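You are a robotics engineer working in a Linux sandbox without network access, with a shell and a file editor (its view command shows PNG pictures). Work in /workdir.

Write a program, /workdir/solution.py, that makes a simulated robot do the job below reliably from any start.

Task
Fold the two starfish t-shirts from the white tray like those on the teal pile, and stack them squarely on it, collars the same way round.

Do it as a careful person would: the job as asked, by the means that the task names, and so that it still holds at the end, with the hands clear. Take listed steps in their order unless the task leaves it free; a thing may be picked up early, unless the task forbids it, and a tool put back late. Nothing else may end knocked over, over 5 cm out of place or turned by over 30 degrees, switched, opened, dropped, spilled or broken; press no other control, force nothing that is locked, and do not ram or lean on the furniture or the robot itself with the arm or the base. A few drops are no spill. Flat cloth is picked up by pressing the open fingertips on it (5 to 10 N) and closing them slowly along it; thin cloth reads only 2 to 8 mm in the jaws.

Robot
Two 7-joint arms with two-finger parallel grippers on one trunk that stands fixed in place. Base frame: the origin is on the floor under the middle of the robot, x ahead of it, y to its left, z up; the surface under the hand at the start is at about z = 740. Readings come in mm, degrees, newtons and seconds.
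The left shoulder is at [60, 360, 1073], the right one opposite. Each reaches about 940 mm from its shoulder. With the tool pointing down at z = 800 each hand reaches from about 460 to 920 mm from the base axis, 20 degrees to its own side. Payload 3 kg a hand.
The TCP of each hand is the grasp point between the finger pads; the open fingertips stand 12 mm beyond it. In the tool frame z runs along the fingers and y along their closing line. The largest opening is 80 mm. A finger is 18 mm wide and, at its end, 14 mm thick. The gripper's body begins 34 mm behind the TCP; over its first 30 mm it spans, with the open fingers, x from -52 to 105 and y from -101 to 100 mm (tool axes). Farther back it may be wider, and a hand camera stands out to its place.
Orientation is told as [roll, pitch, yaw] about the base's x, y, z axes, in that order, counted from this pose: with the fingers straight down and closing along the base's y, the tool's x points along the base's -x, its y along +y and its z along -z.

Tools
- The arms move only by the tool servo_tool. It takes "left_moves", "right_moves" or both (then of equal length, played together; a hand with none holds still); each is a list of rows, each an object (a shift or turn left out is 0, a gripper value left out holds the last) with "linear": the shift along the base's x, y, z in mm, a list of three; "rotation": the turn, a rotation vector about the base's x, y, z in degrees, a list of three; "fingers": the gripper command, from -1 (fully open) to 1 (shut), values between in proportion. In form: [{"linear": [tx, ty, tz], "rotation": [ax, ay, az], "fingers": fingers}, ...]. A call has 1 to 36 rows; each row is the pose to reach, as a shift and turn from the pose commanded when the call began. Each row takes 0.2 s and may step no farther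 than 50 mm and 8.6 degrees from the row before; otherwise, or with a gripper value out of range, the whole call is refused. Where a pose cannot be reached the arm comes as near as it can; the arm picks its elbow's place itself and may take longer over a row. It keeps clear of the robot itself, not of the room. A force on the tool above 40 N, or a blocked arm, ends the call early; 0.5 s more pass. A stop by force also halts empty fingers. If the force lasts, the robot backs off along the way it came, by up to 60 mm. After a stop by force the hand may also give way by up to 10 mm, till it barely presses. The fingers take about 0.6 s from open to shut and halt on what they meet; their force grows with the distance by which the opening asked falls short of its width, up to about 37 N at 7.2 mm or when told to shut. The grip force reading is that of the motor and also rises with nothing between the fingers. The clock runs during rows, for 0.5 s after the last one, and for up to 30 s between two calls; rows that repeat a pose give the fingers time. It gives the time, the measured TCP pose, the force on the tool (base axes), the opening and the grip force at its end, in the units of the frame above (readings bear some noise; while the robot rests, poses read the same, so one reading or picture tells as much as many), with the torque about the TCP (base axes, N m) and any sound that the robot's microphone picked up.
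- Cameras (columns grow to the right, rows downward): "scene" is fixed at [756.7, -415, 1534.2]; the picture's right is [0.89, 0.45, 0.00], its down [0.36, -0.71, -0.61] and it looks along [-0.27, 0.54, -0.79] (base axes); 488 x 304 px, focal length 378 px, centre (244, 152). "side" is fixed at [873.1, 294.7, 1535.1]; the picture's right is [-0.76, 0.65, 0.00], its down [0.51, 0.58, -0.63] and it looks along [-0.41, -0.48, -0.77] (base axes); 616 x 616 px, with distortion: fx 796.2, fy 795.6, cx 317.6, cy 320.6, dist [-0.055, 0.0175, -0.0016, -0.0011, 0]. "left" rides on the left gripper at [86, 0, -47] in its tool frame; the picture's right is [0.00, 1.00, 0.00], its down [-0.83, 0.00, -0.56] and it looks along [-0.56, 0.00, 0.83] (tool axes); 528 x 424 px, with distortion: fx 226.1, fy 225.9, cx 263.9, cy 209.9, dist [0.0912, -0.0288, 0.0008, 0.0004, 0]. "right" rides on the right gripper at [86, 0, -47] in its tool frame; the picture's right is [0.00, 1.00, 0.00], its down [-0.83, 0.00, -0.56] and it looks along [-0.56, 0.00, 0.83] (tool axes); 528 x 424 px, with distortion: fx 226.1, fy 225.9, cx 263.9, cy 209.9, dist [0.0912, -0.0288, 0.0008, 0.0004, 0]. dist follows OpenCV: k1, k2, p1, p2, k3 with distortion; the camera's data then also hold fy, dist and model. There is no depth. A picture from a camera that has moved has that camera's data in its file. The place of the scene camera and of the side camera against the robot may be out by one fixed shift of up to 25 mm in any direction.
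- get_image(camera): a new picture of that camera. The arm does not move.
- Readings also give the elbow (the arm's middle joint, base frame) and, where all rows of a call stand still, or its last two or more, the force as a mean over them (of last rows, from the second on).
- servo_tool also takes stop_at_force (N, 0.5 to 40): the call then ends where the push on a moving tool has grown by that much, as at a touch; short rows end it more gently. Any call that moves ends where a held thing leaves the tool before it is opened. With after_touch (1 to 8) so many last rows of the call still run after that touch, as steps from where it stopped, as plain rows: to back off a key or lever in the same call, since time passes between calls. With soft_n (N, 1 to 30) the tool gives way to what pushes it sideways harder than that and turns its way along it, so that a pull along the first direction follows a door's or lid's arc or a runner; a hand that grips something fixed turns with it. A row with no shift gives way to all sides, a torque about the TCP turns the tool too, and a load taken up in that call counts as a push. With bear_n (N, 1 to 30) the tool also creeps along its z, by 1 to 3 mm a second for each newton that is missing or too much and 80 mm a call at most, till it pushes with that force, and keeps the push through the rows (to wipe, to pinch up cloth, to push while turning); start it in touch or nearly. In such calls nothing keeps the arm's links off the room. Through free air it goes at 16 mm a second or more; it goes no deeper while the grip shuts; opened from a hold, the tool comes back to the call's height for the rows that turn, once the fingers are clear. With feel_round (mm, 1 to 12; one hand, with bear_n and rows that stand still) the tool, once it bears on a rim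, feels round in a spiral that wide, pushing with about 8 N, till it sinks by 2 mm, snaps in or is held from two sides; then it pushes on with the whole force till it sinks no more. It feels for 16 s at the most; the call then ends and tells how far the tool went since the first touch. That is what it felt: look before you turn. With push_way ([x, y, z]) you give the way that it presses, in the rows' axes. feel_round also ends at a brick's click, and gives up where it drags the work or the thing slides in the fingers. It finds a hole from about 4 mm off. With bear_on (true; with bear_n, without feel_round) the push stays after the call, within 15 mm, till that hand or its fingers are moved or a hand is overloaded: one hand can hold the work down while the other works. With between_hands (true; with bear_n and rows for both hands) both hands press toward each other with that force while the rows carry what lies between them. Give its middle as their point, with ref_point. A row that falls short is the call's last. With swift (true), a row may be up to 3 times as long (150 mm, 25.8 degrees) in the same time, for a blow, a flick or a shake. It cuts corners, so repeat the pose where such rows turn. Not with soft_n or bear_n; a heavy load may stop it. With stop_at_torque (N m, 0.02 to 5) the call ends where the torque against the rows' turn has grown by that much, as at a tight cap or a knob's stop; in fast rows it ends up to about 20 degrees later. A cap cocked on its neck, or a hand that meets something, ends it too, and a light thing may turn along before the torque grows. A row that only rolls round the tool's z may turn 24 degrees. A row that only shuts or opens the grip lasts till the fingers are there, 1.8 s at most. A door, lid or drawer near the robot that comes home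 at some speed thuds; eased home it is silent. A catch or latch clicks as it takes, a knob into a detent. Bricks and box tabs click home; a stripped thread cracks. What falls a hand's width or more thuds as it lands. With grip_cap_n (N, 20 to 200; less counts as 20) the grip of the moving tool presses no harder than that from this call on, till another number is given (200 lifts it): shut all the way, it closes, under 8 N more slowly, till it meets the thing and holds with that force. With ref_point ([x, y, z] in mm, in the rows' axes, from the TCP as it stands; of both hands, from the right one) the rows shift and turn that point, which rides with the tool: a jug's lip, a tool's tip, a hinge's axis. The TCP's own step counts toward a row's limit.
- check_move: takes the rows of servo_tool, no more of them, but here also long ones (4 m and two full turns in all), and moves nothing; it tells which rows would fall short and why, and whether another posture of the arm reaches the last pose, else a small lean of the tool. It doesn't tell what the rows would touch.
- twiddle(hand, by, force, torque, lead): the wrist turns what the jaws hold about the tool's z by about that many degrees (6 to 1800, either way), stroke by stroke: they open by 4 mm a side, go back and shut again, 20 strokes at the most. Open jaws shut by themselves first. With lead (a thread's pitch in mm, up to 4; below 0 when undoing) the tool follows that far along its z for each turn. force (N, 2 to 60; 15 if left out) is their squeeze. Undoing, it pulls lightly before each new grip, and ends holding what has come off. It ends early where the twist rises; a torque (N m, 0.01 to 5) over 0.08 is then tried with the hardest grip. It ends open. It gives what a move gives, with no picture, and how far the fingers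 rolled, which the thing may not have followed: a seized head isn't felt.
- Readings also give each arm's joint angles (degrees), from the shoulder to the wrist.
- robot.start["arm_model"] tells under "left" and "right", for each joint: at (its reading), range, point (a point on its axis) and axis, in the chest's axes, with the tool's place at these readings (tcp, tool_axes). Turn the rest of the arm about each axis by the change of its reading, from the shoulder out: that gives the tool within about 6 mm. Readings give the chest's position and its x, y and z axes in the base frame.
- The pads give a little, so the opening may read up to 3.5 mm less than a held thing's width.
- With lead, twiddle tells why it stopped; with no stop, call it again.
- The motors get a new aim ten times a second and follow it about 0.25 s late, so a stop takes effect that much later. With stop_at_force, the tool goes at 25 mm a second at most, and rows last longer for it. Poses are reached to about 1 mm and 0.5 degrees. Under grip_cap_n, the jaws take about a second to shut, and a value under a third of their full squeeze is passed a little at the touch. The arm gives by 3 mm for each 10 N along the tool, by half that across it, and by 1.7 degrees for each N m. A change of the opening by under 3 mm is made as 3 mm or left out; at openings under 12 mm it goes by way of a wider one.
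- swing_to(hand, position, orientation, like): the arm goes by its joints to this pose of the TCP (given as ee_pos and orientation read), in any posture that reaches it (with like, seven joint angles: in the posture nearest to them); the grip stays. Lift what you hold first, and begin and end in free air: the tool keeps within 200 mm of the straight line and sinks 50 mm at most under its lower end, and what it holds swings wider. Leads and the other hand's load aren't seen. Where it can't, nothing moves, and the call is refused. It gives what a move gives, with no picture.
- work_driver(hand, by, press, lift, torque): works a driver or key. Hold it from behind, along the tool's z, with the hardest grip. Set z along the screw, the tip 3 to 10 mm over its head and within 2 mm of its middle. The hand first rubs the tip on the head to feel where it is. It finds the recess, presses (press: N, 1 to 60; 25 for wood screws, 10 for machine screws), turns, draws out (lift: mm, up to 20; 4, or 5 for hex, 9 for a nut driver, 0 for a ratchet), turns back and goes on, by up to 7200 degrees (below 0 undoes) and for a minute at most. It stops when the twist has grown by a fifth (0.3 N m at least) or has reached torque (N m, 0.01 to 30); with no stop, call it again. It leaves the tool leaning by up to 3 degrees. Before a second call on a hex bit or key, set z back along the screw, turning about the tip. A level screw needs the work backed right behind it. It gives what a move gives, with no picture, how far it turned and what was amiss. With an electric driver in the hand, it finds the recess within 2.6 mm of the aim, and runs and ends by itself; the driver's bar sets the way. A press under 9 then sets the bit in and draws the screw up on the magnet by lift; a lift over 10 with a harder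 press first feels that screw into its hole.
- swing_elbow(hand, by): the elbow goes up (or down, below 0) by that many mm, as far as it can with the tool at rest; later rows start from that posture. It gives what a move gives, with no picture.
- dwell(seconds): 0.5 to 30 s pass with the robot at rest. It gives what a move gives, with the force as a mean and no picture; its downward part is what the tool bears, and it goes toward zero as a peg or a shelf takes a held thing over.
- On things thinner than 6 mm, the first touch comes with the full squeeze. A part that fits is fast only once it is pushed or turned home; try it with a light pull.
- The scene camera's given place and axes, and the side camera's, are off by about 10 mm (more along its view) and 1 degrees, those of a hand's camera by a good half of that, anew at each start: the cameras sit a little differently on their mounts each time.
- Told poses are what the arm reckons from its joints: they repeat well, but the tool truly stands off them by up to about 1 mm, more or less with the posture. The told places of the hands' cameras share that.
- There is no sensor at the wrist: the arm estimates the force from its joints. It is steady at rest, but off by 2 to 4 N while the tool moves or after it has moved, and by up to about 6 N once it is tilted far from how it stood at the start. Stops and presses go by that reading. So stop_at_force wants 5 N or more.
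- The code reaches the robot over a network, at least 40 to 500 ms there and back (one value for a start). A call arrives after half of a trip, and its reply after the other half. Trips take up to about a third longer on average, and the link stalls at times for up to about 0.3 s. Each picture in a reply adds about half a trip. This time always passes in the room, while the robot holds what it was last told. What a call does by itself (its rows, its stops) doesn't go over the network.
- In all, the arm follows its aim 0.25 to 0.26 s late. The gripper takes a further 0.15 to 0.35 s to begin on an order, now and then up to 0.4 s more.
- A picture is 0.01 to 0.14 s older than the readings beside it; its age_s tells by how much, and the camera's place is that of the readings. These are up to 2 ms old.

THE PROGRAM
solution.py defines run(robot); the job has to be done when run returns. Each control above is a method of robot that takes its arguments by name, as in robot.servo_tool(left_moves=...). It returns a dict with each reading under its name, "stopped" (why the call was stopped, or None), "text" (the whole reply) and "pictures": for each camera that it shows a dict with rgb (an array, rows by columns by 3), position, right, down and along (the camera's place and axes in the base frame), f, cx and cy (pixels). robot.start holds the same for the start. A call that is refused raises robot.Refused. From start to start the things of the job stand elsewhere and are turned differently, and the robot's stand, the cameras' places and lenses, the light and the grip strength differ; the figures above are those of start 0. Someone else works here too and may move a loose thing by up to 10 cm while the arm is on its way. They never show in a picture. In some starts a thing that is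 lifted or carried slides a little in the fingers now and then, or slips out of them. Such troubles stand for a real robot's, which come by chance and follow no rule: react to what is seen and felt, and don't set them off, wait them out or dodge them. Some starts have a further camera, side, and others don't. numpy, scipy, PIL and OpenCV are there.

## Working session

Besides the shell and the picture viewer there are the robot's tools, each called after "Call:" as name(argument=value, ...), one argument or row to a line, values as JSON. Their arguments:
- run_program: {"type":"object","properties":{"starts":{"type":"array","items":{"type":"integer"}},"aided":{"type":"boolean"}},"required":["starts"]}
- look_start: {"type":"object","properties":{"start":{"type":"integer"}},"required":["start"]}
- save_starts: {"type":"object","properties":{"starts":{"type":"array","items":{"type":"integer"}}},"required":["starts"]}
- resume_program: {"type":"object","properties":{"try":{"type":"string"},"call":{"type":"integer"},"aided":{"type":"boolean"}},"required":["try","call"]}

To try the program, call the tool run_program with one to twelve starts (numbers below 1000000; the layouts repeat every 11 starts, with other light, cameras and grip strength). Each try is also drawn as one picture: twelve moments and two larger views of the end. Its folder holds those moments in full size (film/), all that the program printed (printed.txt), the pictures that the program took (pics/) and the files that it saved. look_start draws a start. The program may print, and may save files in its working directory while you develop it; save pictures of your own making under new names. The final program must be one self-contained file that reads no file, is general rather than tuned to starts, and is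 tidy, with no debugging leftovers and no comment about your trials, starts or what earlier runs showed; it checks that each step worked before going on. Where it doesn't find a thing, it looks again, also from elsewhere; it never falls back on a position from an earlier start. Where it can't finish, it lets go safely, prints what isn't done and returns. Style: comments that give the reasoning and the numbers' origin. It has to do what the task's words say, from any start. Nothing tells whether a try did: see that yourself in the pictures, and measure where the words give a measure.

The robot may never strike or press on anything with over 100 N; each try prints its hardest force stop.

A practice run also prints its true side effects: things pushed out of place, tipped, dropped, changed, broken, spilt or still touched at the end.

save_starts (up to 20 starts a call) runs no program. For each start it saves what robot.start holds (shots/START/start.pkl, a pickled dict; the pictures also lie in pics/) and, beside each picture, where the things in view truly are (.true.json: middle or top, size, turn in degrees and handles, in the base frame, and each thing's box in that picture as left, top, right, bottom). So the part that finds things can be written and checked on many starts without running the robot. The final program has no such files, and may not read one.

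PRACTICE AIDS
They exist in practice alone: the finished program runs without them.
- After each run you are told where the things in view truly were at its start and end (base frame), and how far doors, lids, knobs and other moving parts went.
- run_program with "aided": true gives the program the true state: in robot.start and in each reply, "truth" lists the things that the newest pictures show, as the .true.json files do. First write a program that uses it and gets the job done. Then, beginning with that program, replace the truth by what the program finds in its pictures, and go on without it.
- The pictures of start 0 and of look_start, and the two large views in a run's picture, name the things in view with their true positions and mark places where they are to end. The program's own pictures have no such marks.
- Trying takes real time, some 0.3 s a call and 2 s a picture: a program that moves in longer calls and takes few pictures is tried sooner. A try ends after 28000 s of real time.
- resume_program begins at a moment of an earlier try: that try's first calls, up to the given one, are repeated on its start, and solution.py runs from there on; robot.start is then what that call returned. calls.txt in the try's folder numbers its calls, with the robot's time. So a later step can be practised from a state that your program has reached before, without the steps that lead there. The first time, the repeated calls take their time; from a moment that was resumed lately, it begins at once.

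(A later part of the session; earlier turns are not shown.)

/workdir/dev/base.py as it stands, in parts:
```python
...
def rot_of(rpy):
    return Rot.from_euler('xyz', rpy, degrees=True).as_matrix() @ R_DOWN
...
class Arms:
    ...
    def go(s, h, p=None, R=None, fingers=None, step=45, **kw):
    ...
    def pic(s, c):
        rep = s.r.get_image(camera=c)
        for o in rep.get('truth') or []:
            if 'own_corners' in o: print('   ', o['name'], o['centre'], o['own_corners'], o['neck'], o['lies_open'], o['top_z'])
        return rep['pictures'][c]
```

Call:
run_program(
  starts=[0],
  aided=true,
)

```text
start 0: the program ran to its end; ended at 33 s after 16 calls; force stops 0; side effects: none; picture: runs/004_start0/film.png
truly, at the start (base frame, mm): orange t-shirt middle [366.0, -182.0, 780.0], its own corners (two of the hem, then the upper outer ends) [[451.0, -178.0, 751.0], [374.0, -150.0, 746.0], [308.0, -102.0, 747.0], [383.0, -265.0, 751.0]], the middle of its top edge [281.0, -203.0, 755.0], 19% lying open; blue t-shirt middle [805.0, -101.0, 770.0], its own corners (two of the hem, then the upper outer ends) [[844.0, -67.0, 742.0], [849.0, -128.0, 741.0], [840.0, -174.0, 741.0], [767.0, -81.0, 741.0]], the middle of its top edge [834.0, -152.0, 768.0], 20% lying open; t-shirt tray middle [452.0, -193.0, 762.0], turned -102.0 degrees; blue gift tray middle [608.0, 340.0, 755.0], turned -90.0 degrees
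truly, at the end (base frame, mm): orange t-shirt middle [550.0, -646.0, 762.0], its own corners (two of the hem, then the upper outer ends) [[602.0, -550.0, 749.0], [558.0, -626.0, 759.0], [472.0, -598.0, 745.0], [637.0, -574.0, 741.0]], the middle of its top edge [534.0, -634.0, 741.0], 25% lying open; blue t-shirt middle [805.0, -101.0, 770.0], its own corners (two of the hem, then the upper outer ends) [[844.0, -67.0, 742.0], [849.0, -128.0, 741.0], [840.0, -174.0, 741.0], [767.0, -81.0, 741.0]], the middle of its top edge [834.0, -152.0, 768.0], 20% lying open; blue gift tray middle [608.0, 340.0, 755.0], turned -90.0 degrees
.7] None []
go right 5 rows 4.3 s real; t 3.2 [370.6, -182.5, 815.6] [-0.1, 0.1, 0.1] [1.0, 1.4, 0.7] None []
grip right 1 47.4 s real; t 7.6 gap 5.3 36.9 [370.6, -182.8, 815.7] [1.1, 1.4, 0.5] None
go right 11 rows 41.8 s real; t 10.6 [449.5, -181.5, 1299.7] [0.0, 0.1, 0.1] [0.6, 2.0, 0.3] None []
    orange t-shirt [451.0, -186.0, 1208.0] [[517.0, -165.0, 1140.0], [461.0, -164.0, 1207.0], [366.0, -182.0, 1115.0], [506.0, -238.0, 1085.0]] [451.0, -234.0, 1124.0] 0.15 1319.0
    blue t-shirt [805.0, -101.0, 770.0] [[844.0, -67.0, 742.0], [849.0, -128.0, 741.0], [840.0, -174.0, 741.0], [767.0, -81.0, 741.0]] [834.0, -152.0, 768.0] 0.2 840.0
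go left 12 rows 33.4 s real; t 14.1 [449.9, 249.5, 1100.6] [0.1, -0.2, -90.2] [1.1, -0.1, 0.8] None []
go left 7 rows 20.6 s real; t 16.2 [450.1, 200.2, 1100.2] [-0.1, -55.8, -89.7] [-0.8, 1.2, 0.6] None []
    orange t-shirt [452.0, -188.0, 1208.0] [[518.0, -169.0, 1139.0], [461.0, -165.0, 1206.0], [367.0, -188.0, 1114.0], [513.0, -237.0, 1086.0]] [452.0, -239.0, 1126.0] 0.15 1319.0
    blue t-shirt [805.0, -101.0, 770.0] [[844.0, -67.0, 742.0], [849.0, -128.0, 741.0], [840.0, -174.0, 741.0], [767.0, -81.0, 741.0]] [834.0, -152.0, 768.0] 0.2 840.0
go right 12 rows 35.4 s real; t 19.8 [449.4, -181.5, 1299.5] [0.0, 0.1, 89.7] [-1.6, 2.1, -0.7] None []
    orange t-shirt [452.0, -178.0, 1205.0] [[420.0, -121.0, 1134.0], [435.0, -172.0, 1204.0], [459.0, -257.0, 1109.0], [485.0, -105.0, 1080.0]] [509.0, -181.0, 1125.0] 0.14 1319.0
    blue t-shirt [805.0, -101.0, 770.0] [[844.0, -67.0, 742.0], [849.0, -128.0, 741.0], [840.0, -174.0, 741.0], [767.0, -81.0, 741.0]] [834.0, -152.0, 768.0] 0.2 840.0
go right 12 rows 32.4 s real; t 23.3 [549.5, -400.3, 1300.8] [0.0, -0.1, 0.5] [-1.1, 0.0, -0.8] None []
go right 4 rows 12.4 s real; t 24.8 [550.6, -400.4, 1150.0] [0.0, -0.2, 0.2] [-0.3, 0.3, 0.3] None []
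go right 11 rows 30.2 s real; t 27.9 [549.9, -699.7, 789.0] [-0.1, -0.1, 0.2] [0.1, 1.2, 1.0] None []
grip right -1 16.3 s real; t 29.9 gap 79.5 0.1 [550.4, -699.4, 789.1] [-0.1, 0.6, 1.1] None
go right 9 rows 16.8 s real; t 32.4 [500.0, -550.3, 1149.6] [-0.2, 34.0, -0.2] [0.3, -0.6, 0.1] None []
    orange t-shirt [550.0, -646.0, 762.0] [[602.0, -550.0, 749.0], [558.0, -626.0, 759.0], [472.0, -598.0, 745.0], [637.0, -574.0, 741.0]] [534.0, -634.0, 741.0] 0.25 810.0
    blue t-shirt [805.0, -101.0, 770.0] [[844.0, -67.0, 742.0], [849.0, -128.0, 741.0], [840.0, -174.0, 741.0], [767.0, -81.0, 741.0]] [834.0, -152.0, 768.0] 0.2 840.0
```

```bash
cd /workdir; cat > dev/mont.py <<'EOF'
import sys, glob, cv2, numpy as np, os
def mont(files, out, cols=3, h=424, label=True):
    ims=[]
    for f in files:
        im=cv2.imread(f)
        im=cv2.resize(im,(int(round(im.shape[1]*h/im.shape[0])),h),interpolation=cv2.INTER_AREA if im.shape[0]>h else cv2.INTER_CUBIC)
        if label: cv2.putText(im,os.path.basename(f)[:-4],(3,14),0,0.5,(0,255,255),1)
        ims.append(im)
    rows=[np.hstack(ims[i:i+cols]) for i in range(0,len(ims),cols)]
    W=max(r.shape[1] for r in rows)
    cv2.imwrite(out,np.vstack([np.pad(r,((0,0),(0,W-r.shape[1]),(0,0))) for r in rows]))
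if __name__=='__main__':
    cols=int(sys.argv[1]); h=int(sys.argv[2]); files=[]
    for a in sys.argv[3:]:
        files+= [f for f in sorted(glob.glob(a+'/pics/*.png')) if '/000_' not in f] if os.path.isdir(a) else [a]
    mont(files,'/workdir/tmp/a.png',cols,h)
EOF
python3 dev/mont.py 2 560 runs/004_start0
```

```text
(no output)
```

View /workdir/tmp/a.png

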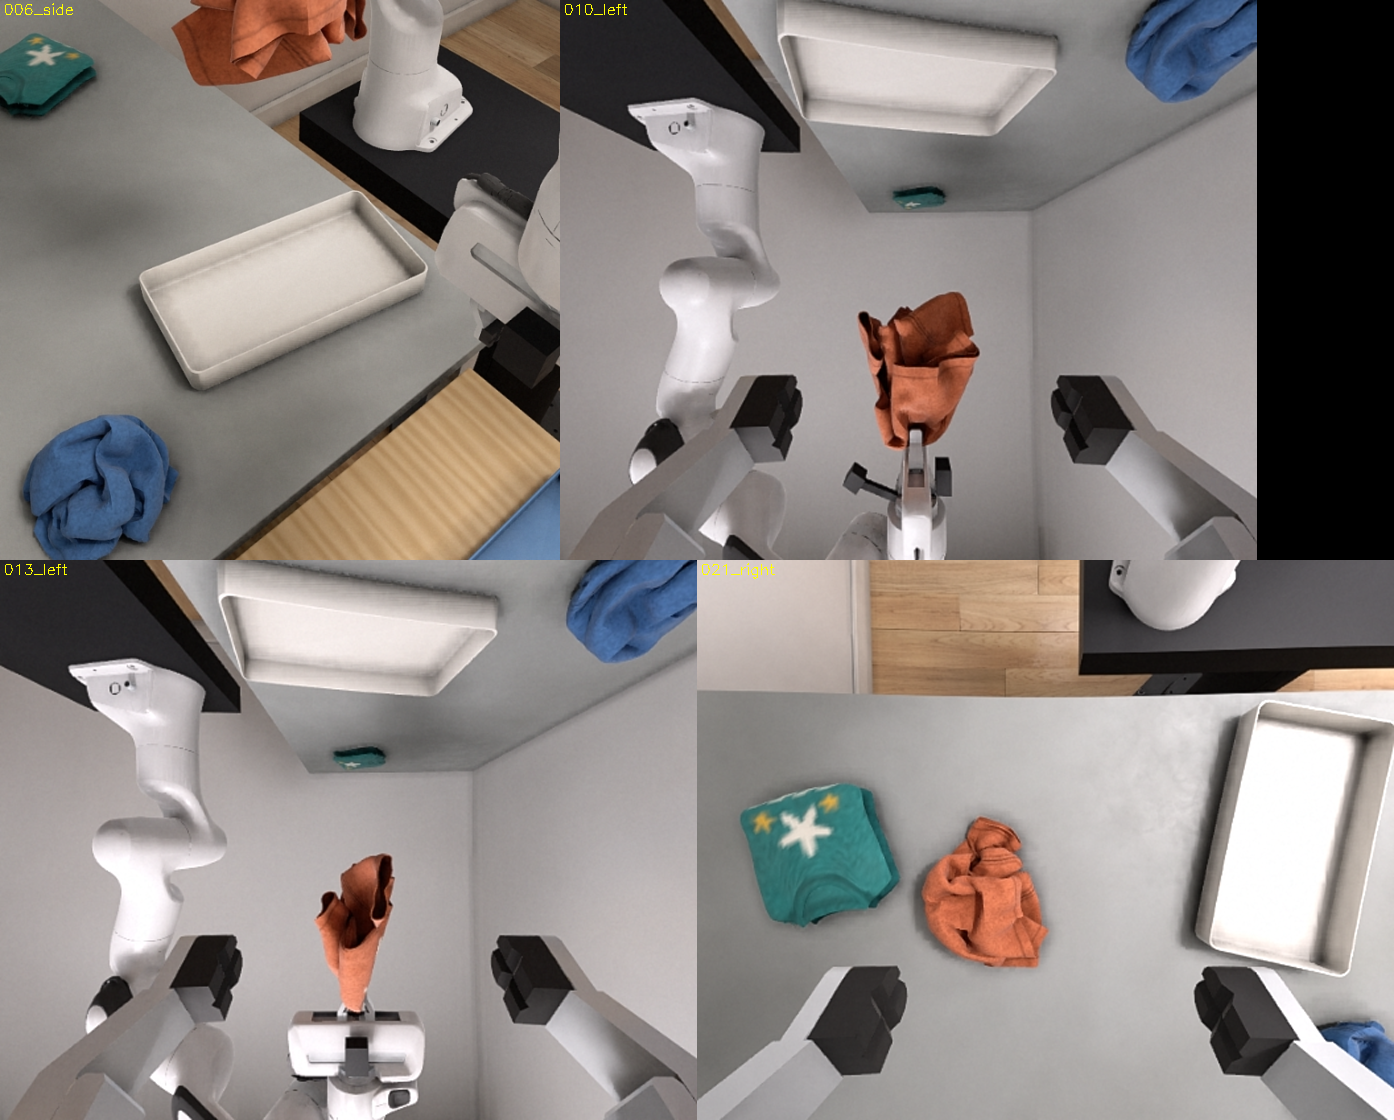

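```bash
cd /workdir; cat dev/base.py > solution.py; cat >> solution.py <<'EOF'
def run(robot):
    import os
    print('T0', time.time(), os.cpu_count())
    A = Arms(robot)
    A.go('right', [560,-650,1250], rot_of([0,34,0]))
    rep = robot.get_image(camera='right')
    print([ (o['name'],o['centre'],o.get('yaw'),o.get('size')) for o in rep['truth'] if 'teal' in o['name']])
    A.go('right', [560,-150,1250], rot_of([0,34,0])) if A.p['left'][1]>160 else A.go('right', [560,-230,1250], rot_of([0,34,0]))
    rep = robot.get_image(camera='right')
    print('T1', time.time())
EOF
```

```text
(no output)
```

Call:
run_program(
  starts=[0,1,2,3,4,5,6,7,8,9,10],
  aided=true,
)

```text
start 0: the program ran to its end; ended at 7 s after 4 calls; force stops 0; side effects: none; picture: runs/005_start0/film.png
truly, at the start (base frame, mm): orange t-shirt middle [366.0, -182.0, 780.0], its own corners (two of the hem, then the upper outer ends) [[451.0, -178.0, 751.0], [374.0, -150.0, 746.0], [308.0, -102.0, 747.0], [383.0, -265.0, 751.0]], the middle of its top edge [281.0, -203.0, 755.0], 19% lying open; blue t-shirt middle [805.0, -101.0, 770.0], its own corners (two of the hem, then the upper outer ends) [[844.0, -67.0, 742.0], [849.0, -128.0, 741.0], [840.0, -174.0, 741.0], [767.0, -81.0, 741.0]], the middle of its top edge [834.0, -152.0, 768.0], 20% lying open; t-shirt tray middle [452.0, -193.0, 762.0], turned -102.0 degrees; blue gift tray middle [608.0, 340.0, 755.0], turned -90.0 degrees
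truly, at the end (base frame, mm): orange t-shirt middle [366.0, -182.0, 780.0], its own corners (two of the hem, then the upper outer ends) [[451.0, -178.0, 751.0], [374.0, -150.0, 746.0], [308.0, -102.0, 747.0], [383.0, -265.0, 751.0]], the middle of its top edge [281.0, -203.0, 755.0], 19% lying open; blue t-shirt middle [805.0, -101.0, 770.0], its own corners (two of the hem, then the upper outer ends) [[844.0, -67.0, 742.0], [849.0, -128.0, 741.0], [840.0, -174.0, 741.0], [767.0, -81.0, 741.0]], the middle of its top edge [834.0, -152.0, 768.0], 20% lying open; blue gift tray middle [608.0, 340.0, 755.0], turned -90.0 degrees
T0 1798060940.57828 2
go right 10 rows 3.2 s real; t 3.1 [559.0, -649.9, 1252.1] [0.1, 33.6, 0.3] [0.5, 1.7, 1.7] None []
[]
go right 12 rows 3.4 s real; t 6.7 [560.1, -149.8, 1247.5] [-0.2, 34.2, -0.1] [0.1, 1.9, 0.0] None []
T1 1798060951.2284338

start 1: the program ran to its end; ended at 6 s after 4 calls; force stops 0; side effects: none; picture: runs/005_start1/film.png
truly, at the start (base frame, mm): orange t-shirt middle [398.0, -178.0, 780.0], its own corners (two of the hem, then the upper outer ends) [[483.0, -175.0, 751.0], [407.0, -145.0, 746.0], [341.0, -97.0, 747.0], [414.0, -261.0, 751.0]], the middle of its top edge [312.0, -197.0, 755.0], 19% lying open; blue t-shirt middle [809.0, -132.0, 770.0], its own corners (two of the hem, then the upper outer ends) [[854.0, -106.0, 742.0], [847.0, -167.0, 741.0], [830.0, -210.0, 741.0], [775.0, -105.0, 741.0]], the middle of its top edge [828.0, -188.0, 768.0], 20% lying open; t-shirt tray middle [484.0, -190.0, 762.0], turned -102.0 degrees; blue gift tray middle [608.0, 290.0, 755.0], turned -90.0 degrees
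truly, at the end (base frame, mm): orange t-shirt middle [398.0, -178.0, 780.0], its own corners (two of the hem, then the upper outer ends) [[483.0, -175.0, 751.0], [407.0, -145.0, 746.0], [341.0, -97.0, 747.0], [414.0, -261.0, 751.0]], the middle of its top edge [312.0, -197.0, 755.0], 19% lying open; blue t-shirt middle [809.0, -132.0, 770.0], its own corners (two of the hem, then the upper outer ends) [[854.0, -106.0, 742.0], [847.0, -167.0, 741.0], [830.0, -210.0, 741.0], [775.0, -105.0, 741.0]], the middle of its top edge [828.0, -188.0, 768.0], 20% lying open; blue gift tray middle [608.0, 290.0, 755.0], turned -90.0 degrees; t-shirt tray middle [484.0, -190.0, 762.0], turned -102.0 degrees
T0 1798060885.380953 2
go right 10 rows 3.2 s real; t 3.1 [560.3, -650.5, 1249.2] [-0.2, 33.9, 0.0] [0.9, -0.8, -1.3] None []
[]
go right 10 rows 3.9 s real; t 5.9 [559.1, -228.7, 1251.1] [-0.2, 34.1, 0.0] [0.1, -0.6, 0.1] None []
T1 1798060897.21789

start 2: the program ran to its end; ended at 7 s after 4 calls; force stops 0; side effects: none; picture: runs/005_start2/film.png
truly, at the start (base frame, mm): orange t-shirt middle [392.0, -329.0, 780.0], its own corners (two of the hem, then the upper outer ends) [[467.0, -290.0, 751.0], [385.0, -296.0, 746.0], [305.0, -280.0, 747.0], [441.0, -397.0, 751.0]], the middle of its top edge [322.0, -383.0, 755.0], 19% lying open; blue t-shirt middle [827.0, -184.0, 770.0], its own corners (two of the hem, then the upper outer ends) [[877.0, -168.0, 742.0], [857.0, -226.0, 741.0], [830.0, -265.0, 741.0], [800.0, -150.0, 741.0]], the middle of its top edge [833.0, -243.0, 768.0], 20% lying open; t-shirt tray middle [474.0, -303.0, 762.0], turned -77.0 degrees; blue gift tray middle [608.0, 240.0, 755.0], turned -90.0 degrees
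truly, at the end (base frame, mm): orange t-shirt middle [392.0, -329.0, 780.0], its own corners (two of the hem, then the upper outer ends) [[467.0, -290.0, 751.0], [385.0, -296.0, 746.0], [305.0, -280.0, 747.0], [441.0, -397.0, 751.0]], the middle of its top edge [322.0, -383.0, 755.0], 19% lying open; blue t-shirt middle [827.0, -184.0, 770.0], its own corners (two of the hem, then the upper outer ends) [[877.0, -168.0, 742.0], [857.0, -226.0, 741.0], [830.0, -265.0, 741.0], [800.0, -150.0, 741.0]], the middle of its top edge [833.0, -243.0, 768.0], 20% lying open; blue gift tray middle [608.0, 240.0, 755.0], turned -90.0 degrees
T0 1798060942.352059 2
go right 7 rows 2.5 s real; t 2.5 [559.9, -650.4, 1251.3] [-0.1, 33.7, 0.0] [-2.0, 1.1, 1.0] None []
[]
go right 10 rows 3.2 s real; t 6.0 [560.2, -230.1, 1249.0] [-0.3, 34.3, -0.1] [-1.7, 1.0, 0.8] None []
T1 1798060952.2791464

start 3: the program ran to its end; ended at 7 s after 4 calls; force stops 0; side effects: none; picture: runs/005_start3/film.png
truly, at the start (base frame, mm): orange t-shirt middle [383.0, -241.0, 780.0], its own corners (two of the hem, then the upper outer ends) [[467.0, -236.0, 751.0], [390.0, -208.0, 746.0], [323.0, -162.0, 746.0], [401.0, -324.0, 751.0]], the middle of its top edge [297.0, -264.0, 755.0], 19% lying open; blue t-shirt middle [818.0, -176.0, 770.0], its own corners (two of the hem, then the upper outer ends) [[870.0, -172.0, 742.0], [837.0, -224.0, 741.0], [802.0, -255.0, 741.0], [799.0, -136.0, 741.0]], the middle of its top edge [810.0, -234.0, 768.0], 20% lying open; t-shirt tray middle [469.0, -250.0, 762.0], turned -101.0 degrees; blue gift tray middle [608.0, 240.0, 755.0], turned -90.0 degrees
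truly, at the end (base frame, mm): orange t-shirt middle [383.0, -241.0, 780.0], its own corners (two of the hem, then the upper outer ends) [[467.0, -236.0, 751.0], [390.0, -208.0, 746.0], [323.0, -162.0, 746.0], [401.0, -324.0, 751.0]], the middle of its top edge [297.0, -264.0, 755.0], 19% lying open; blue t-shirt middle [818.0, -176.0, 770.0], its own corners (two of the hem, then the upper outer ends) [[870.0, -172.0, 742.0], [837.0, -224.0, 741.0], [802.0, -255.0, 741.0], [799.0, -136.0, 741.0]], the middle of its top edge [810.0, -234.0, 768.0], 20% lying open; blue gift tray middle [608.0, 240.0, 755.0], turned -90.0 degrees
T0 1798060879.5125556 2
go right 8 rows 3.6 s real; t 3.0 [559.9, -649.7, 1250.1] [-0.1, 33.7, -0.3] [-0.4, -1.3, -1.1] None []
[]
go right 10 rows 3.4 s real; t 6.4 [559.4, -230.1, 1249.9] [-0.2, 34.4, 0.1] [0.3, -2.8, -1.8] None []
T1 1798060891.7726216

start 4: the program ran to its end; ended at 8 s after 4 calls; force stops 0; side effects: none; picture: runs/005_start4/film.png
truly, at the start (base frame, mm): orange t-shirt middle [363.0, -37.0, 780.0], its own corners (two of the hem, then the upper outer ends) [[440.0, -4.0, 751.0], [359.0, -4.0, 746.0], [280.0, 16.0, 747.0], [409.0, -109.0, 751.0]], the middle of its top edge [290.0, -88.0, 755.0], 19% lying open; blue t-shirt middle [791.0, 49.0, 770.0], its own corners (two of the hem, then the upper outer ends) [[839.0, 67.0, 742.0], [823.0, 8.0, 741.0], [799.0, -32.0, 741.0], [762.0, 81.0, 741.0]], the middle of its top edge [800.0, -9.0, 768.0], 20% lying open; blue gift tray middle [608.0, 440.0, 755.0], turned -90.0 degrees; t-shirt tray middle [447.0, -17.0, 762.0], turned -80.0 degrees
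truly, at the end (base frame, mm): orange t-shirt middle [363.0, -37.0, 780.0], its own corners (two of the hem, then the upper outer ends) [[440.0, -4.0, 751.0], [359.0, -4.0, 746.0], [280.0, 16.0, 747.0], [409.0, -109.0, 751.0]], the middle of its top edge [290.0, -88.0, 755.0], 19% lying open; blue t-shirt middle [791.0, 49.0, 770.0], its own corners (two of the hem, then the upper outer ends) [[839.0, 67.0, 742.0], [823.0, 8.0, 741.0], [799.0, -32.0, 741.0], [762.0, 81.0, 741.0]], the middle of its top edge [800.0, -9.0, 768.0], 20% lying open; blue gift tray middle [608.0, 440.0, 755.0], turned -90.0 degrees; t-shirt tray middle [447.0, -17.0, 762.0], turned -80.0 degrees
T0 1798060938.336426 2
go right 11 rows 3.4 s real; t 3.3 [559.6, -650.0, 1249.7] [0.1, 33.9, 0.2] [-1.3, -1.0, 0.3] None []
[]
go right 12 rows 3.3 s real; t 7.1 [560.3, -150.1, 1250.4] [-0.4, 33.9, -0.4] [-1.6, -0.6, -1.3] None []
T1 1798060948.2163324

start 5: the program ran to its end; ended at 7 s after 4 calls; force stops 0; side effects: none; picture: runs/005_start5/film.png
truly, at the start (base frame, mm): orange t-shirt middle [391.0, -185.0, 780.0], its own corners (two of the hem, then the upper outer ends) [[460.0, -137.0, 751.0], [380.0, -153.0, 746.0], [299.0, -148.0, 746.0], [449.0, -246.0, 751.0]], the middle of its top edge [329.0, -248.0, 755.0], 19% lying open; blue t-shirt middle [780.0, -72.0, 770.0], its own corners (two of the hem, then the upper outer ends) [[827.0, -49.0, 742.0], [815.0, -109.0, 741.0], [794.0, -151.0, 741.0], [749.0, -42.0, 741.0]], the middle of its top edge [794.0, -129.0, 768.0], 20% lying open; blue gift tray middle [608.0, 340.0, 755.0], turned -90.0 degrees; t-shirt tray middle [469.0, -148.0, 762.0], turned -69.0 degrees
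truly, at the end (base frame, mm): orange t-shirt middle [391.0, -185.0, 780.0], its own corners (two of the hem, then the upper outer ends) [[460.0, -137.0, 751.0], [380.0, -153.0, 746.0], [299.0, -148.0, 746.0], [449.0, -246.0, 751.0]], the middle of its top edge [329.0, -248.0, 755.0], 19% lying open; blue t-shirt middle [780.0, -72.0, 770.0], its own corners (two of the hem, then the upper outer ends) [[827.0, -49.0, 742.0], [815.0, -109.0, 741.0], [794.0, -151.0, 741.0], [749.0, -42.0, 741.0]], the middle of its top edge [794.0, -129.0, 768.0], 20% lying open; blue gift tray middle [608.0, 340.0, 755.0], turned -90.0 degrees; t-shirt tray middle [469.0, -148.0, 762.0], turned -69.0 degrees
T0 1798060941.3473313 2
go right 8 rows 2.9 s real; t 2.6 [560.4, -650.3, 1249.6] [-0.2, 34.0, 0.1] [1.0, 0.8, 2.1] None []
[]
go right 12 rows 3.3 s real; t 6.2 [558.9, -149.9, 1250.0] [-0.2, 33.8, -0.1] [1.6, 0.9, 1.1] None []
T1 1798060951.6316857

start 6: the program ran to its end; ended at 7 s after 4 calls; force stops 0; side effects: none; picture: runs/005_start6/film.png
truly, at the start (base frame, mm): orange t-shirt middle [358.0, -49.0, 780.0], its own corners (two of the hem, then the upper outer ends) [[442.0, -41.0, 751.0], [364.0, -16.0, 746.0], [296.0, 28.0, 747.0], [379.0, -131.0, 751.0]], the middle of its top edge [273.0, -74.0, 755.0], 19% lying open; blue t-shirt middle [791.0, 50.0, 770.0], its own corners (two of the hem, then the upper outer ends) [[839.0, 69.0, 742.0], [823.0, 10.0, 741.0], [799.0, -31.0, 741.0], [761.0, 81.0, 741.0]], the middle of its top edge [801.0, -8.0, 768.0], 20% lying open; blue gift tray middle [608.0, 440.0, 755.0], turned -90.0 degrees; t-shirt tray middle [444.0, -56.0, 762.0], turned -99.0 degrees
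truly, at the end (base frame, mm): orange t-shirt middle [358.0, -49.0, 780.0], its own corners (two of the hem, then the upper outer ends) [[442.0, -41.0, 751.0], [364.0, -16.0, 746.0], [296.0, 28.0, 747.0], [379.0, -131.0, 751.0]], the middle of its top edge [273.0, -74.0, 755.0], 19% lying open; blue t-shirt middle [791.0, 50.0, 770.0], its own corners (two of the hem, then the upper outer ends) [[839.0, 69.0, 742.0], [823.0, 10.0, 741.0], [799.0, -31.0, 741.0], [761.0, 81.0, 741.0]], the middle of its top edge [801.0, -8.0, 768.0], 20% lying open; blue gift tray middle [608.0, 440.0, 755.0], turned -90.0 degrees; t-shirt tray middle [444.0, -56.0, 762.0], turned -99.0 degrees
T0 1798060886.7188735 2
go right 12 rows 4.6 s real; t 3.4 [559.6, -650.7, 1249.8] [-0.1, 33.7, 0.1] [-0.7, 1.7, -0.5] None []
[]
go right 12 rows 3.3 s real; t 6.8 [559.8, -149.8, 1250.3] [-0.2, 34.1, -0.2] [-2.8, -0.4, -0.2] None []
T1 1798060899.00236

start 7: the program ran to its end; ended at 8 s after 4 calls; force stops 0; side effects: none; picture: runs/005_start7/film.png
truly, at the start (base frame, mm): orange t-shirt middle [397.0, -104.0, 780.0], its own corners (two of the hem, then the upper outer ends) [[481.0, -91.0, 751.0], [401.0, -70.0, 746.0], [330.0, -30.0, 747.0], [423.0, -184.0, 751.0]], the middle of its top edge [314.0, -134.0, 755.0], 19% lying open; blue t-shirt middle [812.0, -108.0, 770.0], its own corners (two of the hem, then the upper outer ends) [[856.0, -79.0, 742.0], [853.0, -140.0, 741.0], [838.0, -184.0, 741.0], [777.0, -82.0, 741.0]], the middle of its top edge [834.0, -162.0, 768.0], 20% lying open; t-shirt tray middle [484.0, -105.0, 762.0], turned -95.0 degrees; blue gift tray middle [608.0, 340.0, 755.0], turned -90.0 degrees
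truly, at the end (base frame, mm): orange t-shirt middle [397.0, -104.0, 780.0], its own corners (two of the hem, then the upper outer ends) [[481.0, -91.0, 751.0], [401.0, -70.0, 746.0], [330.0, -30.0, 747.0], [423.0, -184.0, 751.0]], the middle of its top edge [314.0, -134.0, 755.0], 19% lying open; blue t-shirt middle [812.0, -108.0, 770.0], its own corners (two of the hem, then the upper outer ends) [[856.0, -79.0, 742.0], [853.0, -140.0, 741.0], [838.0, -184.0, 741.0], [777.0, -82.0, 741.0]], the middle of its top edge [834.0, -162.0, 768.0], 20% lying open; blue gift tray middle [608.0, 340.0, 755.0], turned -90.0 degrees; t-shirt tray middle [484.0, -105.0, 762.0], turned -95.0 degrees
T0 1798060886.0335774 2
go right 10 rows 3.6 s real; t 3.3 [559.4, -650.1, 1249.8] [0.0, 33.8, 0.0] [0.6, -1.5, 1.3] None []
[]
go right 12 rows 4.3 s real; t 7.2 [560.3, -149.4, 1249.8] [-0.1, 34.0, 0.0] [1.6, -0.9, 1.2] None []
T1 1798060899.6236355

start 8: the program ran to its end; ended at 7 s after 4 calls; force stops 0; side effects: none; picture: runs/005_start8/film.png
truly, at the start (base frame, mm): orange t-shirt middle [379.0, -319.0, 780.0], its own corners (two of the hem, then the upper outer ends) [[454.0, -281.0, 751.0], [373.0, -286.0, 746.0], [293.0, -269.0, 747.0], [428.0, -388.0, 751.0]], the middle of its top edge [309.0, -373.0, 755.0], 19% lying open; blue t-shirt middle [801.0, -167.0, 770.0], its own corners (two of the hem, then the upper outer ends) [[845.0, -139.0, 742.0], [841.0, -200.0, 741.0], [826.0, -244.0, 741.0], [766.0, -142.0, 741.0]], the middle of its top edge [823.0, -222.0, 768.0], 20% lying open; t-shirt tray middle [461.0, -294.0, 762.0], turned -78.0 degrees; blue gift tray middle [608.0, 240.0, 755.0], turned -90.0 degrees
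truly, at the end (base frame, mm): orange t-shirt middle [379.0, -319.0, 780.0], its own corners (two of the hem, then the upper outer ends) [[454.0, -281.0, 751.0], [373.0, -286.0, 746.0], [293.0, -269.0, 747.0], [428.0, -388.0, 751.0]], the middle of its top edge [309.0, -373.0, 755.0], 19% lying open; blue t-shirt middle [801.0, -167.0, 770.0], its own corners (two of the hem, then the upper outer ends) [[845.0, -139.0, 742.0], [841.0, -200.0, 741.0], [826.0, -244.0, 741.0], [766.0, -142.0, 741.0]], the middle of its top edge [823.0, -222.0, 768.0], 20% lying open; blue gift tray middle [608.0, 240.0, 755.0], turned -90.0 degrees
T0 1798060887.0334163 2
go right 8 rows 3.4 s real; t 2.9 [560.4, -649.8, 1250.1] [-0.1, 33.8, -0.1] [-0.2, -1.2, 0.2] None []
[]
go right 10 rows 3.5 s real; t 6.4 [559.2, -229.8, 1250.3] [0.0, 34.3, 0.0] [-1.1, -1.4, -0.4] None []
T1 1798060899.899286

start 9: the program ran to its end; ended at 10 s after 4 calls; force stops 0; side effects: none; picture: runs/005_start9/film.png
truly, at the start (base frame, mm): orange t-shirt middle [373.0, 3.0, 780.0], its own corners (two of the hem, then the upper outer ends) [[457.0, 14.0, 751.0], [378.0, 36.0, 746.0], [307.0, 77.0, 747.0], [398.0, -78.0, 751.0]], the middle of its top edge [289.0, -26.0, 755.0], 19% lying open; blue t-shirt middle [786.0, 53.0, 770.0], its own corners (two of the hem, then the upper outer ends) [[834.0, 73.0, 742.0], [820.0, 13.0, 741.0], [798.0, -27.0, 741.0], [756.0, 83.0, 741.0]], the middle of its top edge [798.0, -5.0, 768.0], 20% lying open; t-shirt tray middle [460.0, 0.0, 762.0], turned -96.0 degrees; blue gift tray middle [608.0, 440.0, 755.0], turned -90.0 degrees
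truly, at the end (base frame, mm): orange t-shirt middle [373.0, 3.0, 780.0], its own corners (two of the hem, then the upper outer ends) [[457.0, 14.0, 751.0], [378.0, 36.0, 746.0], [307.0, 77.0, 747.0], [398.0, -78.0, 751.0]], the middle of its top edge [289.0, -26.0, 755.0], 19% lying open; blue t-shirt middle [786.0, 53.0, 770.0], its own corners (two of the hem, then the upper outer ends) [[834.0, 73.0, 742.0], [820.0, 13.0, 741.0], [798.0, -27.0, 741.0], [756.0, 83.0, 741.0]], the middle of its top edge [798.0, -5.0, 768.0], 20% lying open; t-shirt tray middle [460.0, 0.0, 762.0], turned -96.0 degrees; blue gift tray middle [608.0, 440.0, 755.0], turned -90.0 degrees
T0 1798060942.0124667 2
go right 11 rows 3.5 s real; t 3.6 [560.0, -650.2, 1249.8] [-0.1, 34.1, -0.2] [0.9, -0.3, 0.8] None []
[]
go right 12 rows 4.7 s real; t 8.8 [559.8, -150.7, 1250.0] [-0.1, 33.9, 0.0] [2.3, 0.3, 0.7] None []
T1 1798060954.0367453

start 10: the program ran to its end; ended at 8 s after 4 calls; force stops 0; side effects: none; picture: runs/005_start10/film.png
truly, at the start (base frame, mm): orange t-shirt middle [371.0, -201.0, 780.0], its own corners (two of the hem, then the upper outer ends) [[452.0, -175.0, 751.0], [370.0, -168.0, 746.0], [293.0, -140.0, 747.0], [410.0, -277.0, 751.0]], the middle of its top edge [294.0, -245.0, 755.0], 19% lying open; blue t-shirt middle [800.0, -137.0, 770.0], its own corners (two of the hem, then the upper outer ends) [[841.0, -104.0, 742.0], [843.0, -166.0, 741.0], [831.0, -211.0, 741.0], [763.0, -114.0, 741.0]], the middle of its top edge [826.0, -189.0, 768.0], 20% lying open; t-shirt tray middle [457.0, -188.0, 762.0], turned -86.0 degrees; blue gift tray middle [608.0, 290.0, 755.0], turned -90.0 degrees
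truly, at the end (base frame, mm): orange t-shirt middle [371.0, -201.0, 780.0], its own corners (two of the hem, then the upper outer ends) [[452.0, -175.0, 751.0], [370.0, -168.0, 746.0], [293.0, -140.0, 747.0], [410.0, -277.0, 751.0]], the middle of its top edge [294.0, -245.0, 755.0], 19% lying open; blue t-shirt middle [800.0, -137.0, 770.0], its own corners (two of the hem, then the upper outer ends) [[841.0, -104.0, 742.0], [843.0, -166.0, 741.0], [831.0, -211.0, 741.0], [763.0, -114.0, 741.0]], the middle of its top edge [826.0, -189.0, 768.0], 20% lying open; blue gift tray middle [608.0, 290.0, 755.0], turned -90.0 degrees
T0 1798060884.1495943 2
go right 9 rows 3.8 s real; t 3.3 [559.8, -649.7, 1250.5] [-0.1, 33.9, 0.0] [0.2, 0.0, -0.2] None []
[]
go right 10 rows 3.8 s real; t 7.1 [559.3, -230.8, 1249.0] [-0.4, 33.9, -0.1] [0.5, 0.4, -0.8] None []
T1 1798060896.670302
```

```bash
cd /workdir; for d in $(ls -d runs/* | tail -11); do echo $d $(grep -h '^T[01]' $d/printed.txt | tr '\n' ' '); grep teal $d/printed.txt; done
```

```text
runs/005_start0 T0 1798060940.57828 2 T1 1798060951.2284338
runs/005_start1 T0 1798060885.380953 2 T1 1798060897.21789
runs/005_start10 T0 1798060884.1495943 2 T1 1798060896.670302
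runs/005_start2 T0 1798060942.352059 2 T1 1798060952.2791464
runs/005_start3 T0 1798060879.5125556 2 T1 1798060891.7726216
runs/005_start4 T0 1798060938.336426 2 T1 1798060948.2163324
runs/005_start5 T0 1798060941.3473313 2 T1 1798060951.6316857
runs/005_start6 T0 1798060886.7188735 2 T1 1798060899.00236
runs/005_start7 T0 1798060886.0335774 2 T1 1798060899.6236355
runs/005_start8 T0 1798060887.0334163 2 T1 1798060899.899286
runs/005_start9 T0 1798060942.0124667 2 T1 1798060954.0367453
```

```bash
cd /workdir; cat > dev/vis.py <<'EOF'
import json, cv2, numpy as np
def load(png):
    d=json.load(open(png[:-4]+'.json'))
    d={k:(np.array(v,float) if isinstance(v,list) else v) for k,v in d.items()}
    d['rgb']=cv2.imread(png)[:,:,::-1].copy()
    return d
def project(pic, P):
    Q=np.asarray(P,float)-pic['position']
    x,y,z=Q@pic['right'],Q@pic['down'],Q@pic['along']
    zz=np.maximum(z,1e-3); x=x/zz; y=y/zz
    k1,k2,p1,p2,k3=pic.get('dist',np.zeros(5))
    r2=np.minimum(x*x+y*y,2.6); g=1+k1*r2+k2*r2*r2+k3*r2**3
    xd=x*g+2*p1*x*y+p2*(r2+2*x*x); yd=y*g+p1*(r2+2*y*y)+2*p2*x*y
    u=pic['f']*xd+pic['cx']; v=pic.get('fy',pic['f'])*yd+pic['cy']
    u=np.where(z>1,u,-1e4)
    return np.stack([u,v],-1)
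def ortho(pic,z=740,x0=150,x1=1050,y0=-1250,y1=500,res=2.0):
    xs=np.arange(x0,x1,res); ys=np.arange(y0,y1,res)
    X,Y=np.meshgrid(xs,ys,indexing='ij')
    uv=project(pic,np.stack([X,Y,np.full_like(X,z)],-1)).astype(np.float32)
    return cv2.remap(pic['rgb'],uv[...,0],uv[...,1],cv2.INTER_CUBIC)
def grid(im,x0,y0,res,step=100):
    im=im.copy()
    for x in range(int(np.ceil(x0/step))*step,int(x0+im.shape[0]*res),step):
        r=int((x-x0)/res); im[r,::4]=(255,255,0); cv2.putText(im,str(x),(0,r),0,0.35,(255,255,0),1)
    for y in range(int(np.ceil(y0/step))*step,int(y0+im.shape[1]*res),step):
        c=int((y-y0)/res); im[::4,c]=(255,255,0); cv2.putText(im,str(y),(c,10),0,0.35,(255,255,0),1)
    return im
EOF
cd dev; python3 -c "
from vis import *
import glob
outs=[]
for s in range(11):
    fs=[f for f in sorted(glob.glob(f'../runs/005_start{s}/pics/*right.png')) if '/000' not in f]
    a,b=[ortho(load(f),res=2.7) for f in fs]
    c=int((1250-430)/2.7)
    a[:,c:]=b[:,c:]
    a=grid(a,150,-1250,2.7,200); cv2.putText(a,str(s),(30,40),0,1,(255,0,0),2)
    outs.append(a)
outs.append(outs[0]*0)
cv2.imwrite('../tmp/a.png',np.vstack([np.hstack(outs[i:i+3]) for i in range(0,12,3)])[:,:,::-1])
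"
```

```text
(no output)
```

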